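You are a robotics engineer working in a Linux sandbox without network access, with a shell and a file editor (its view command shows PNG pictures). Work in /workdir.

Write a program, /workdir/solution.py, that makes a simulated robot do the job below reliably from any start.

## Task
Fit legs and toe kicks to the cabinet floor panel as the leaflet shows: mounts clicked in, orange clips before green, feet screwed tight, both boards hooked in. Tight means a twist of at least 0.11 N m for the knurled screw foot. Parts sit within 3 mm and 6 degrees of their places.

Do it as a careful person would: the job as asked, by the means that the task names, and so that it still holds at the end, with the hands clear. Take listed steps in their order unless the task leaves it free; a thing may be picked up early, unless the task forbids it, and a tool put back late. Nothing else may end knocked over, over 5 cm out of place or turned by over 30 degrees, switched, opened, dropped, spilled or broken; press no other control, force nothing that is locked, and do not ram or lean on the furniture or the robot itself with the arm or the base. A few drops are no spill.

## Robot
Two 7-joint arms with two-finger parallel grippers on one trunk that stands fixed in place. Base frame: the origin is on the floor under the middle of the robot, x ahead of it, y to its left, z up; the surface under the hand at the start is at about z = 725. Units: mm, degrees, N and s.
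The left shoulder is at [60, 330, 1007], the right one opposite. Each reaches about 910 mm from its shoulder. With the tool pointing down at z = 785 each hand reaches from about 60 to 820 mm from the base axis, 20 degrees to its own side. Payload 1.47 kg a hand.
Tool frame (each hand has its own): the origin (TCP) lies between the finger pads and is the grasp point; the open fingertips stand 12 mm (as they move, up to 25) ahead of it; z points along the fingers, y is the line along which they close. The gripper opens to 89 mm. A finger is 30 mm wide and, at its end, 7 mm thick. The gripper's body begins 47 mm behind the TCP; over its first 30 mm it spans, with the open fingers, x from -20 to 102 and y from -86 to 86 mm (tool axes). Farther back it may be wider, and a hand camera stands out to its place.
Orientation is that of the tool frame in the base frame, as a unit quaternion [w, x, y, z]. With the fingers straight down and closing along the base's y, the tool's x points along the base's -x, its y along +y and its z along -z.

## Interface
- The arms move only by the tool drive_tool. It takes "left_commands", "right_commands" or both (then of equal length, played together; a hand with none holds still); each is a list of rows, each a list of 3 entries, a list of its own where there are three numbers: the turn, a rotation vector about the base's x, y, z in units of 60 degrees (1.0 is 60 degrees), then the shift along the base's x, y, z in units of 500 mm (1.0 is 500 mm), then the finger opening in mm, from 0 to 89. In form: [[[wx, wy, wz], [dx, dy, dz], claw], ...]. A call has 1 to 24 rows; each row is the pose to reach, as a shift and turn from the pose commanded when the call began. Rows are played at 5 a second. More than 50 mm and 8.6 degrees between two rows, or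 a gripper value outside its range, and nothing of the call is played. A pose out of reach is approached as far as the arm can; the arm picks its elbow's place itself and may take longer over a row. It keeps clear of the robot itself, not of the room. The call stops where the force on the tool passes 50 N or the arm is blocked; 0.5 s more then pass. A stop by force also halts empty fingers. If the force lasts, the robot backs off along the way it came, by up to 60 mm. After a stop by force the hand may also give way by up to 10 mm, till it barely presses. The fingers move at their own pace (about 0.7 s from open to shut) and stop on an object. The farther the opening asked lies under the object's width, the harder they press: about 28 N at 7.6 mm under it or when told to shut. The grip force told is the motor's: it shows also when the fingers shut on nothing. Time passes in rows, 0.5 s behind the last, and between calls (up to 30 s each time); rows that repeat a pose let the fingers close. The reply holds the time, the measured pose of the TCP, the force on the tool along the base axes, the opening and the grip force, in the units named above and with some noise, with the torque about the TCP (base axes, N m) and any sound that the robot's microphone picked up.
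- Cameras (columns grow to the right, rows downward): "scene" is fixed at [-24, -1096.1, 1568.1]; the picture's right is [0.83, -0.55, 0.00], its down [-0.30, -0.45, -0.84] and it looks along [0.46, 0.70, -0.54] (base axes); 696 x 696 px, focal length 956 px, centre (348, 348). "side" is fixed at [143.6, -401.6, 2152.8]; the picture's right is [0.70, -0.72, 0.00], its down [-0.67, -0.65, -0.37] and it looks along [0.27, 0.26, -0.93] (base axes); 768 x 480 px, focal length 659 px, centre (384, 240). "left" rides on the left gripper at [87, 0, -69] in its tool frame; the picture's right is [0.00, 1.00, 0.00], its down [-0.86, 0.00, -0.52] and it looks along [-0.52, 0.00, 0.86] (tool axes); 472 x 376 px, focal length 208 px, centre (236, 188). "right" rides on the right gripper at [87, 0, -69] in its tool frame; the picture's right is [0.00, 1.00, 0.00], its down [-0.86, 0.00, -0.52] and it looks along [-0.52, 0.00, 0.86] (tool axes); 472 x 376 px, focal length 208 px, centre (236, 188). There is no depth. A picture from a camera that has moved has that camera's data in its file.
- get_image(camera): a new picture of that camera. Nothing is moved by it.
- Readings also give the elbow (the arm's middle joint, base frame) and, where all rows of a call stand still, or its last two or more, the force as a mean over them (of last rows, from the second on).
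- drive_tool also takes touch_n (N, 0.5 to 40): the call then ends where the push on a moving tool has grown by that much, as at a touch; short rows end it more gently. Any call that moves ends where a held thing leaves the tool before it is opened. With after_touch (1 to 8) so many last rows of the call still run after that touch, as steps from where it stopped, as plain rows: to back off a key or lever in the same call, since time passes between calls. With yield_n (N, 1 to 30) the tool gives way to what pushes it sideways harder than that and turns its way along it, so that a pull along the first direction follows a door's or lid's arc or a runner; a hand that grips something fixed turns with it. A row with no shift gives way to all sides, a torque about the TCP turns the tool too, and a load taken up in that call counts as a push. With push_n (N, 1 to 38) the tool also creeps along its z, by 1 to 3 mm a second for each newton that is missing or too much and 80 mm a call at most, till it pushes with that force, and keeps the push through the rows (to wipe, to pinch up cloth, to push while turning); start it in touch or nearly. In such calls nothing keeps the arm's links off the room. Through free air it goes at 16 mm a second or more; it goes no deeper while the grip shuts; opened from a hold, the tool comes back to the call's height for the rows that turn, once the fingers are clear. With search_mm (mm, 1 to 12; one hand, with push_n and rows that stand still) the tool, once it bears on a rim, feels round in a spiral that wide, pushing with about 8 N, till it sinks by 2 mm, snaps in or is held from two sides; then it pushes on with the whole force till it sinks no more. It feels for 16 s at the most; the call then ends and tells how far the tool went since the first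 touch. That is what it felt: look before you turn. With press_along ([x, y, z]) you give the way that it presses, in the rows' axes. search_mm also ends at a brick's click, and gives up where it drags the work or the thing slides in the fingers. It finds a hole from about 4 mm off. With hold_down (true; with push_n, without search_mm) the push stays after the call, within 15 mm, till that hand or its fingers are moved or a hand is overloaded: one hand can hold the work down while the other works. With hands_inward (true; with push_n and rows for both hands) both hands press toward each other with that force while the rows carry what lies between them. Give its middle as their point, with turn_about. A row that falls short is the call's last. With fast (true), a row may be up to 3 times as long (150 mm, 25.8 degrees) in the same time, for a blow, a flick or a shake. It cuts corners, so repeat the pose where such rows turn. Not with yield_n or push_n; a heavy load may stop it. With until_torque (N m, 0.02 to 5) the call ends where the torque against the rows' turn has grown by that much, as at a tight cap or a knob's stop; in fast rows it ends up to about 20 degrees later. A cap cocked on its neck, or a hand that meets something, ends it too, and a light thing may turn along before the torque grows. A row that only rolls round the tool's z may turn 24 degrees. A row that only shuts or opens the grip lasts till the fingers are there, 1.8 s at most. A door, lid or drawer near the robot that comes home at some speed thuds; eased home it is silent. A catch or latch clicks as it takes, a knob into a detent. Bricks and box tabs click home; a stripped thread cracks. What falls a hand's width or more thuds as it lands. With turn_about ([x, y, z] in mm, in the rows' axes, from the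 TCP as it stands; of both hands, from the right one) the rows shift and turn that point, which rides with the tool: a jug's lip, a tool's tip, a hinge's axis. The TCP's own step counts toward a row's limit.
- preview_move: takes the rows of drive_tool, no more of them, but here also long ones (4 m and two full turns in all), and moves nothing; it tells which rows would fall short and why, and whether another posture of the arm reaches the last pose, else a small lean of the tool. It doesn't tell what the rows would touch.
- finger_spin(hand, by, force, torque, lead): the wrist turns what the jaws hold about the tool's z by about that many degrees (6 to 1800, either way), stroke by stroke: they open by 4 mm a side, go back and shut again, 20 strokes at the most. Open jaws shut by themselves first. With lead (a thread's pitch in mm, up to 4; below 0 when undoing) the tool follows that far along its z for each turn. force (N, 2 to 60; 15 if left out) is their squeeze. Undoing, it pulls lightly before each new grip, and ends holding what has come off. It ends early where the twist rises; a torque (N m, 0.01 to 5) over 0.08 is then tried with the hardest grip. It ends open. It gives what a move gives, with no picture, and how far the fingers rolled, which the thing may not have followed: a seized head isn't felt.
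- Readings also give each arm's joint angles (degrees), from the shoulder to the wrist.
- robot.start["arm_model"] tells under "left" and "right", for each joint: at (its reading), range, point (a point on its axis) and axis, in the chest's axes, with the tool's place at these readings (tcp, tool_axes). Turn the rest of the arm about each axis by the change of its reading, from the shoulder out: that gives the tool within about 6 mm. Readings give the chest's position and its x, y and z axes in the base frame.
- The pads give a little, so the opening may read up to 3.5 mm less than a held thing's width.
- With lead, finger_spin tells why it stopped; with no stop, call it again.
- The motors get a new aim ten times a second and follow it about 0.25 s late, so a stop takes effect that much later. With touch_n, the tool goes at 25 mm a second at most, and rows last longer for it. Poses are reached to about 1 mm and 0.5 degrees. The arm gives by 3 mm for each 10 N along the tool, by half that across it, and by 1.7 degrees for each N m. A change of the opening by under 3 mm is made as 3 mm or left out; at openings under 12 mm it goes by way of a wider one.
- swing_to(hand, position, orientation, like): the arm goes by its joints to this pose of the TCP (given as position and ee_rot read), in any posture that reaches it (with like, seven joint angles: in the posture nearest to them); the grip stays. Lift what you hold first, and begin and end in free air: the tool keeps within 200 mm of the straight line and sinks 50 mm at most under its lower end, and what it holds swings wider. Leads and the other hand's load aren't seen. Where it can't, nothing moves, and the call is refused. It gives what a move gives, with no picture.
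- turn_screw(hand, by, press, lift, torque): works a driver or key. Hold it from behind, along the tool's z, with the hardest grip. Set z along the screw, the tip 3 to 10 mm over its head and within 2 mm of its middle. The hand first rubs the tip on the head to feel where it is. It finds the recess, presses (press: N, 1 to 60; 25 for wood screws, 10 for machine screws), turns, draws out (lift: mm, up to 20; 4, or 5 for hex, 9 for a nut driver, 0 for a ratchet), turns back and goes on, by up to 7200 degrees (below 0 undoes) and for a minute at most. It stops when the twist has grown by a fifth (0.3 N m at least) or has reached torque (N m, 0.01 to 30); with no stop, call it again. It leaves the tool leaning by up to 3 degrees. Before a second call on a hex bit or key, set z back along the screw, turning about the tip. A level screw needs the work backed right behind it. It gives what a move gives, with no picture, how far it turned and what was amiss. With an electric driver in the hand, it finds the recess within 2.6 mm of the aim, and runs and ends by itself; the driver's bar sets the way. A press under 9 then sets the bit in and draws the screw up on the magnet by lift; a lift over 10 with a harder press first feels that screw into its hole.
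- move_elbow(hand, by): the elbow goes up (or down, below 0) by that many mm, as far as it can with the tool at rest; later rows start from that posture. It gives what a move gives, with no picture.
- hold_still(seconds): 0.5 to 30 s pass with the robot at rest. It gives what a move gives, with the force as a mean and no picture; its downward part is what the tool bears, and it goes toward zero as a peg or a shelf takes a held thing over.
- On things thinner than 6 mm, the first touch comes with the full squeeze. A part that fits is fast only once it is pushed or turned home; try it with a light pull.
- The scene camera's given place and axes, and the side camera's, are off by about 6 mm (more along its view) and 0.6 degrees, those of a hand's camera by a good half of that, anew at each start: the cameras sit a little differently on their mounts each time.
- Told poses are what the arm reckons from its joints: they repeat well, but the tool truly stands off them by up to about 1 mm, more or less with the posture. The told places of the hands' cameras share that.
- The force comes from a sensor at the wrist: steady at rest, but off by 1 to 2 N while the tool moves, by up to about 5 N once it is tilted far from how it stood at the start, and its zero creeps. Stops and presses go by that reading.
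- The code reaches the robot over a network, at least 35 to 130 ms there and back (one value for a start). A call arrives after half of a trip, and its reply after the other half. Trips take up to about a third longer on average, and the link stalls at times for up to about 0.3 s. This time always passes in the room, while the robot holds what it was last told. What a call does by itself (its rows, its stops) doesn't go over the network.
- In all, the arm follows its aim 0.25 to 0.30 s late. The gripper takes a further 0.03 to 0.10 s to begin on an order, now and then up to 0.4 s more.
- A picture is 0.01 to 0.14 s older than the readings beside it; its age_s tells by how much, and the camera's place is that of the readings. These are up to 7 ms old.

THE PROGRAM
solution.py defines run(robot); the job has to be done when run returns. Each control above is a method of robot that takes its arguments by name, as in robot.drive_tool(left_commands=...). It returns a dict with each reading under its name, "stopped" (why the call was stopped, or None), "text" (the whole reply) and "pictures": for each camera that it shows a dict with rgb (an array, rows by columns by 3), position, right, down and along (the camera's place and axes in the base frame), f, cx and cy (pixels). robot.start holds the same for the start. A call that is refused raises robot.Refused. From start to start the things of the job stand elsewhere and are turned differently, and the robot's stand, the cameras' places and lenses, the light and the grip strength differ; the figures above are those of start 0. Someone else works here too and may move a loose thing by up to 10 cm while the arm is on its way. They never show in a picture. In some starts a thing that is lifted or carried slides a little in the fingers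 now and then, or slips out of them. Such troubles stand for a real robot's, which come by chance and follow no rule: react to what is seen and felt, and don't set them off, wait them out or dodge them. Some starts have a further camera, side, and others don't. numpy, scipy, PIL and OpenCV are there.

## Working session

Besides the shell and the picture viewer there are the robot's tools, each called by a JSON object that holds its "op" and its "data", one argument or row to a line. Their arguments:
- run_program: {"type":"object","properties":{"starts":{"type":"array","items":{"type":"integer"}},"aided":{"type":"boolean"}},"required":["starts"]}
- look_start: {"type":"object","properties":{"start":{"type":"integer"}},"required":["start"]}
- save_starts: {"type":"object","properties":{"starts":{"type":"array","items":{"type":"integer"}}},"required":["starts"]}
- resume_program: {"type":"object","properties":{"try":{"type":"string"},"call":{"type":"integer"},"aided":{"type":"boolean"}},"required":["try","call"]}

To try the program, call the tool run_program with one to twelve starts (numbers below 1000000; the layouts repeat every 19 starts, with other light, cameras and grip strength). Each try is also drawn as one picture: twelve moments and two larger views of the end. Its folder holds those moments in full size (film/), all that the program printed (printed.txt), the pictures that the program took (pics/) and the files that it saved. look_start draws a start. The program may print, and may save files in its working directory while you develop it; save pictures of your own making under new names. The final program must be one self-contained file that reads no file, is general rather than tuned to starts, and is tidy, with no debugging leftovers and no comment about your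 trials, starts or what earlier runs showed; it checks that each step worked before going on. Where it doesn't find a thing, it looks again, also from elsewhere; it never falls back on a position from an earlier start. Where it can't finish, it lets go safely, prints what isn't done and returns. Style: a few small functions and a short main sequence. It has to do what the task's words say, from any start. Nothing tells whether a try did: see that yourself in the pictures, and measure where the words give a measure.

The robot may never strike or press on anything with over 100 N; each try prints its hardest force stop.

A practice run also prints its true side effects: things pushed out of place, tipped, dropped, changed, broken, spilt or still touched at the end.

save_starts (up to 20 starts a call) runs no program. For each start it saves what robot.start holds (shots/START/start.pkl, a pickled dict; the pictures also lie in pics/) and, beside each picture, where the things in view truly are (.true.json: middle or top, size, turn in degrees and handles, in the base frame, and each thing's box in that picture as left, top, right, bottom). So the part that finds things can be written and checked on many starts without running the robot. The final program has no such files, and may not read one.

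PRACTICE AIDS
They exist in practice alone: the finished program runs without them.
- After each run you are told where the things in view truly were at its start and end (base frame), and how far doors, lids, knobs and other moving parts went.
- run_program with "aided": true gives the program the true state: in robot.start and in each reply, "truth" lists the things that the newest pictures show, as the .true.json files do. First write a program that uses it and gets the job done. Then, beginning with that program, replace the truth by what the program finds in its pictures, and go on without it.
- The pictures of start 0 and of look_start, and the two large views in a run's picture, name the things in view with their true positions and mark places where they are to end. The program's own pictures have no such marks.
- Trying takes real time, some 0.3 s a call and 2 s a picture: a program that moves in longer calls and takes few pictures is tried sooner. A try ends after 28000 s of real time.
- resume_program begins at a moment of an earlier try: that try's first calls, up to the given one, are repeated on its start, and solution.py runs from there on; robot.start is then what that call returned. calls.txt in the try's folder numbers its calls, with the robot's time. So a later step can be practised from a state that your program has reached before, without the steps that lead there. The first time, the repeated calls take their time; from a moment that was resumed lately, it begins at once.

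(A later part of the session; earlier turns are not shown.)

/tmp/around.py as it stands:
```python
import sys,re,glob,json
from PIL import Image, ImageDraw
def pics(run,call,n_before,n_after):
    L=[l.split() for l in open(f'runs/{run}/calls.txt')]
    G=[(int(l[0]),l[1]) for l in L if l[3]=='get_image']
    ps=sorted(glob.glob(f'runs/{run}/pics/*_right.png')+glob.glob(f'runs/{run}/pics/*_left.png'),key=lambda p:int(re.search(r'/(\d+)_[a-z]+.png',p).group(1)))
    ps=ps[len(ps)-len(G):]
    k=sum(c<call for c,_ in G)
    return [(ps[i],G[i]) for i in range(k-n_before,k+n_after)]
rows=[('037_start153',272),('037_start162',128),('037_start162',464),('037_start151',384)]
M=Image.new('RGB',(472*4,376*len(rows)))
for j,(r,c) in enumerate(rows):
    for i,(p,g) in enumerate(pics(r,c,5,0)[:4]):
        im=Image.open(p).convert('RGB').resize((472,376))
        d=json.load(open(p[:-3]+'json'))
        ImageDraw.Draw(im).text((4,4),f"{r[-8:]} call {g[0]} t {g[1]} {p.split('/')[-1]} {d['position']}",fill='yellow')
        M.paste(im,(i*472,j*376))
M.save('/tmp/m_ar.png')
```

View /tmp/m_ar.png

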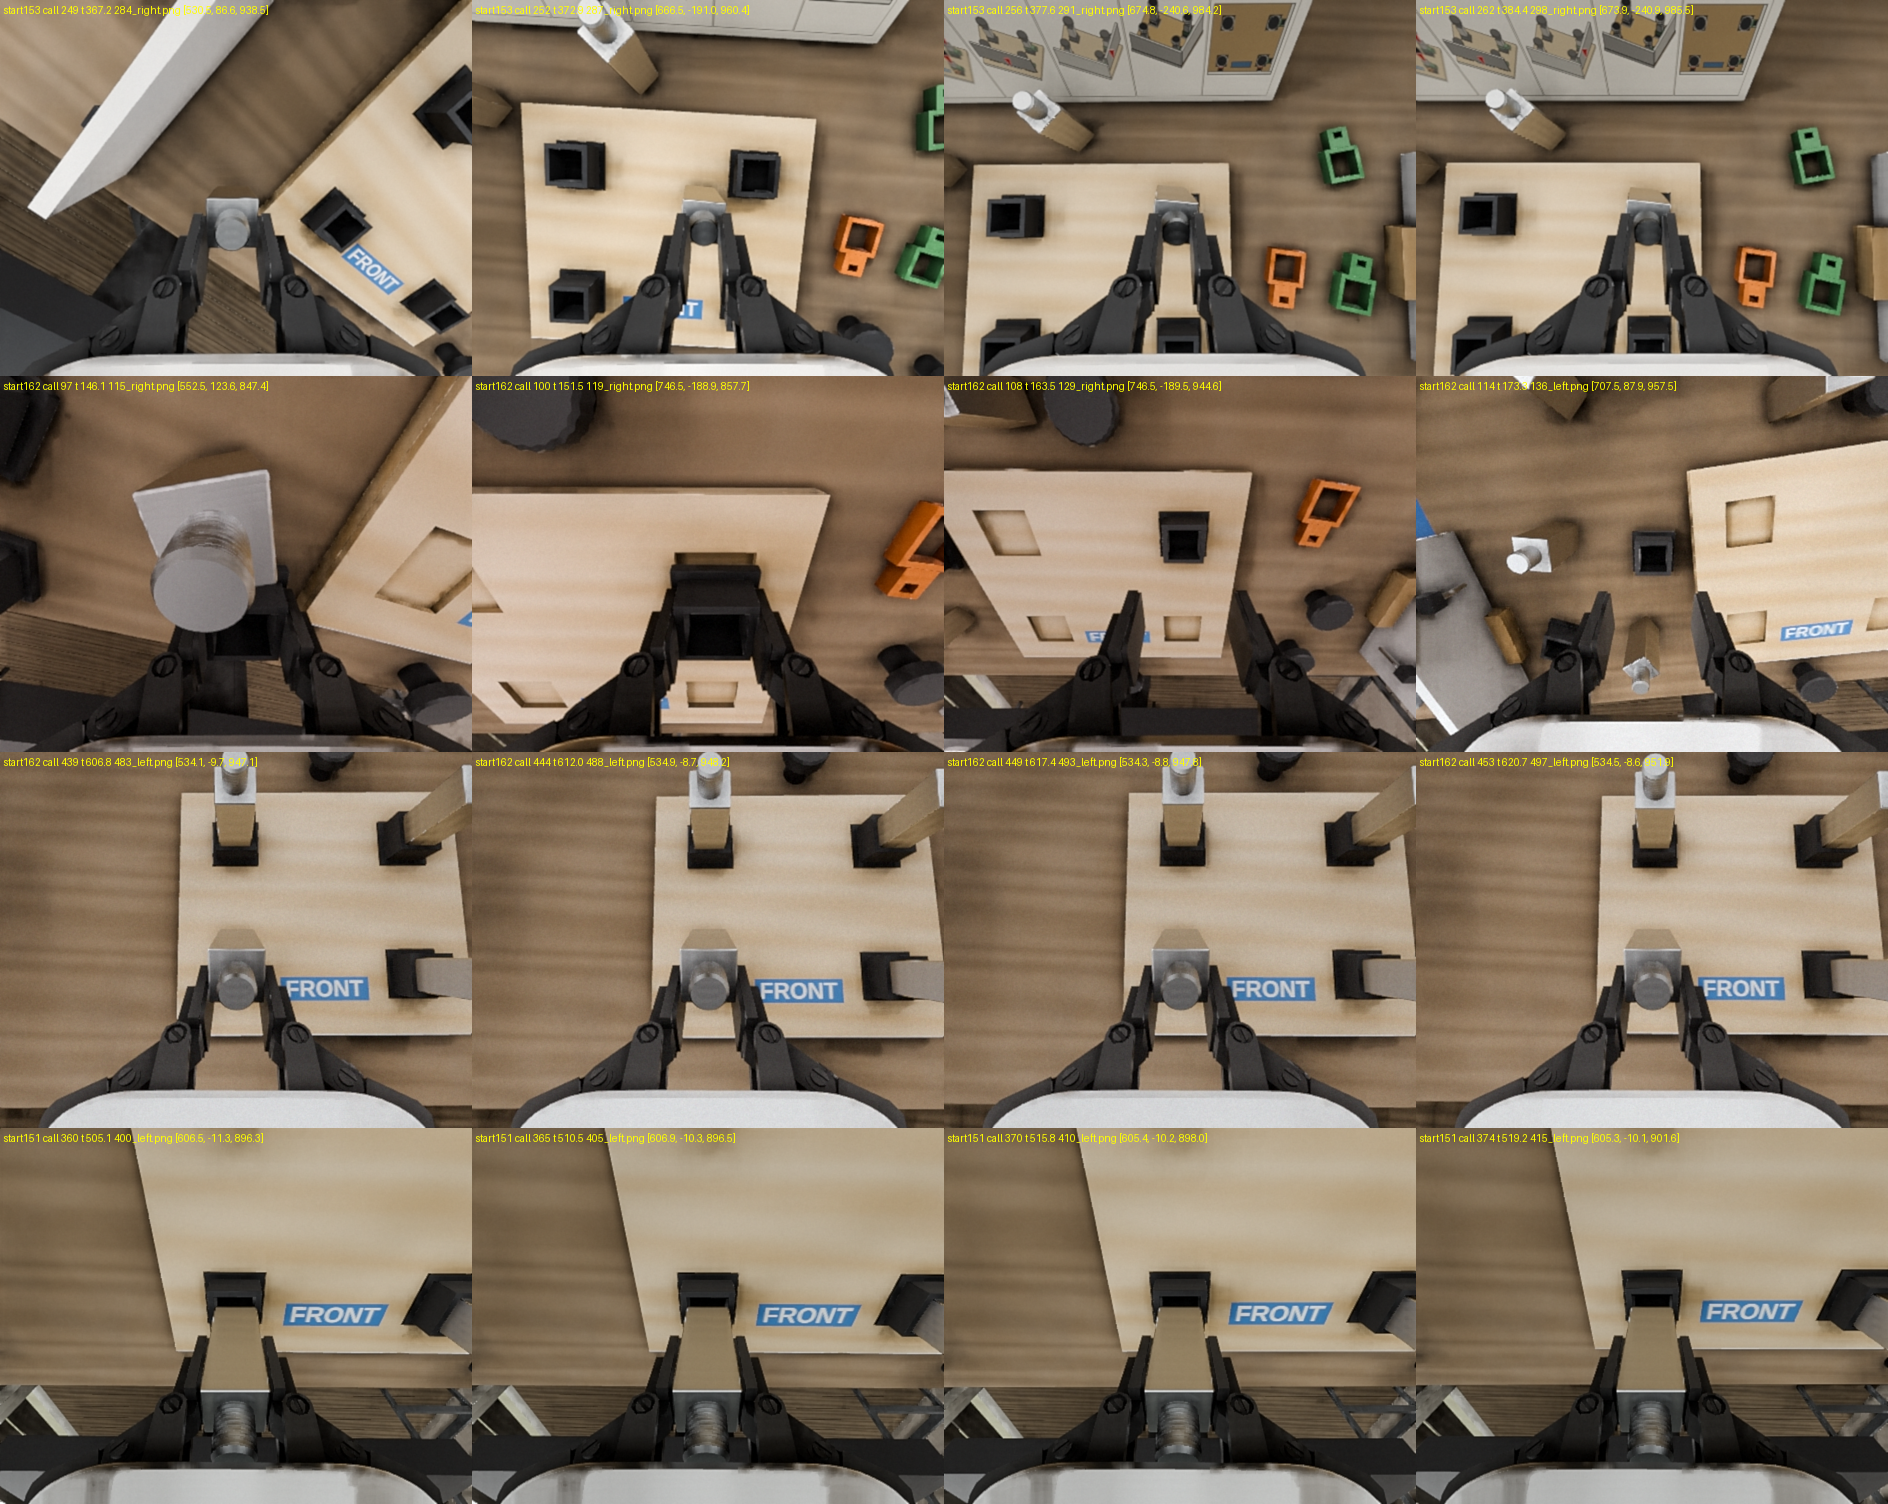

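```bash
cd /workdir && sed -i "s/^rows=.*/rows=[('037_start162',128),('037_start162',143)]/; s/pics(r,c,5,0)\[:4\]/pics(r,c,2,2)/" /tmp/around.py && python3 /tmp/around.py && cmp solution.py final_037.py && echo same
```

```text
same
```

View /tmp/m_ar.png

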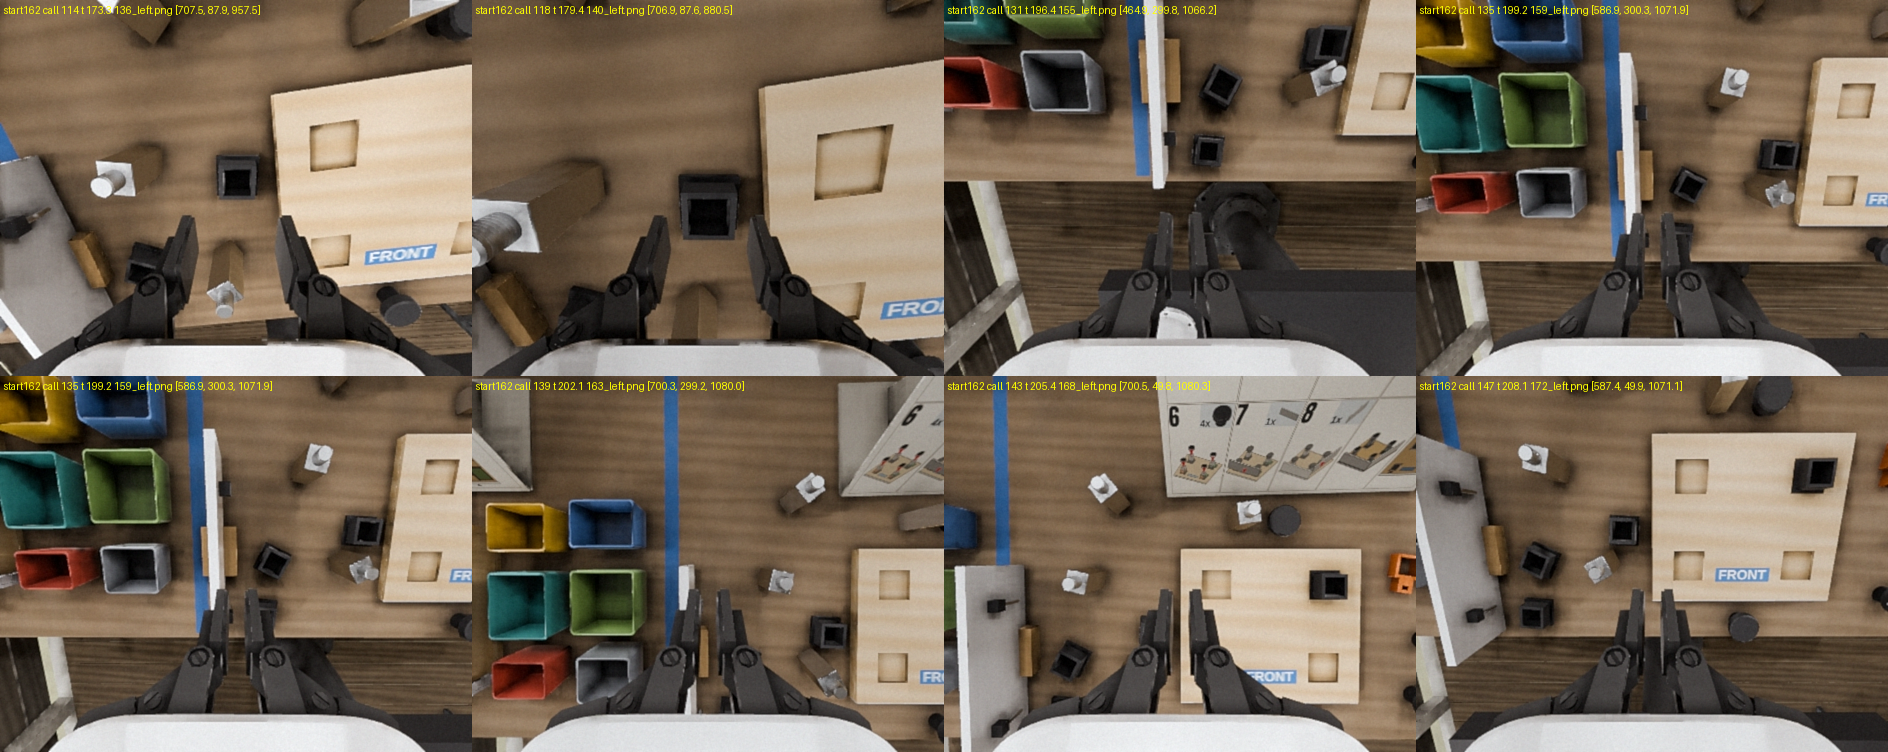

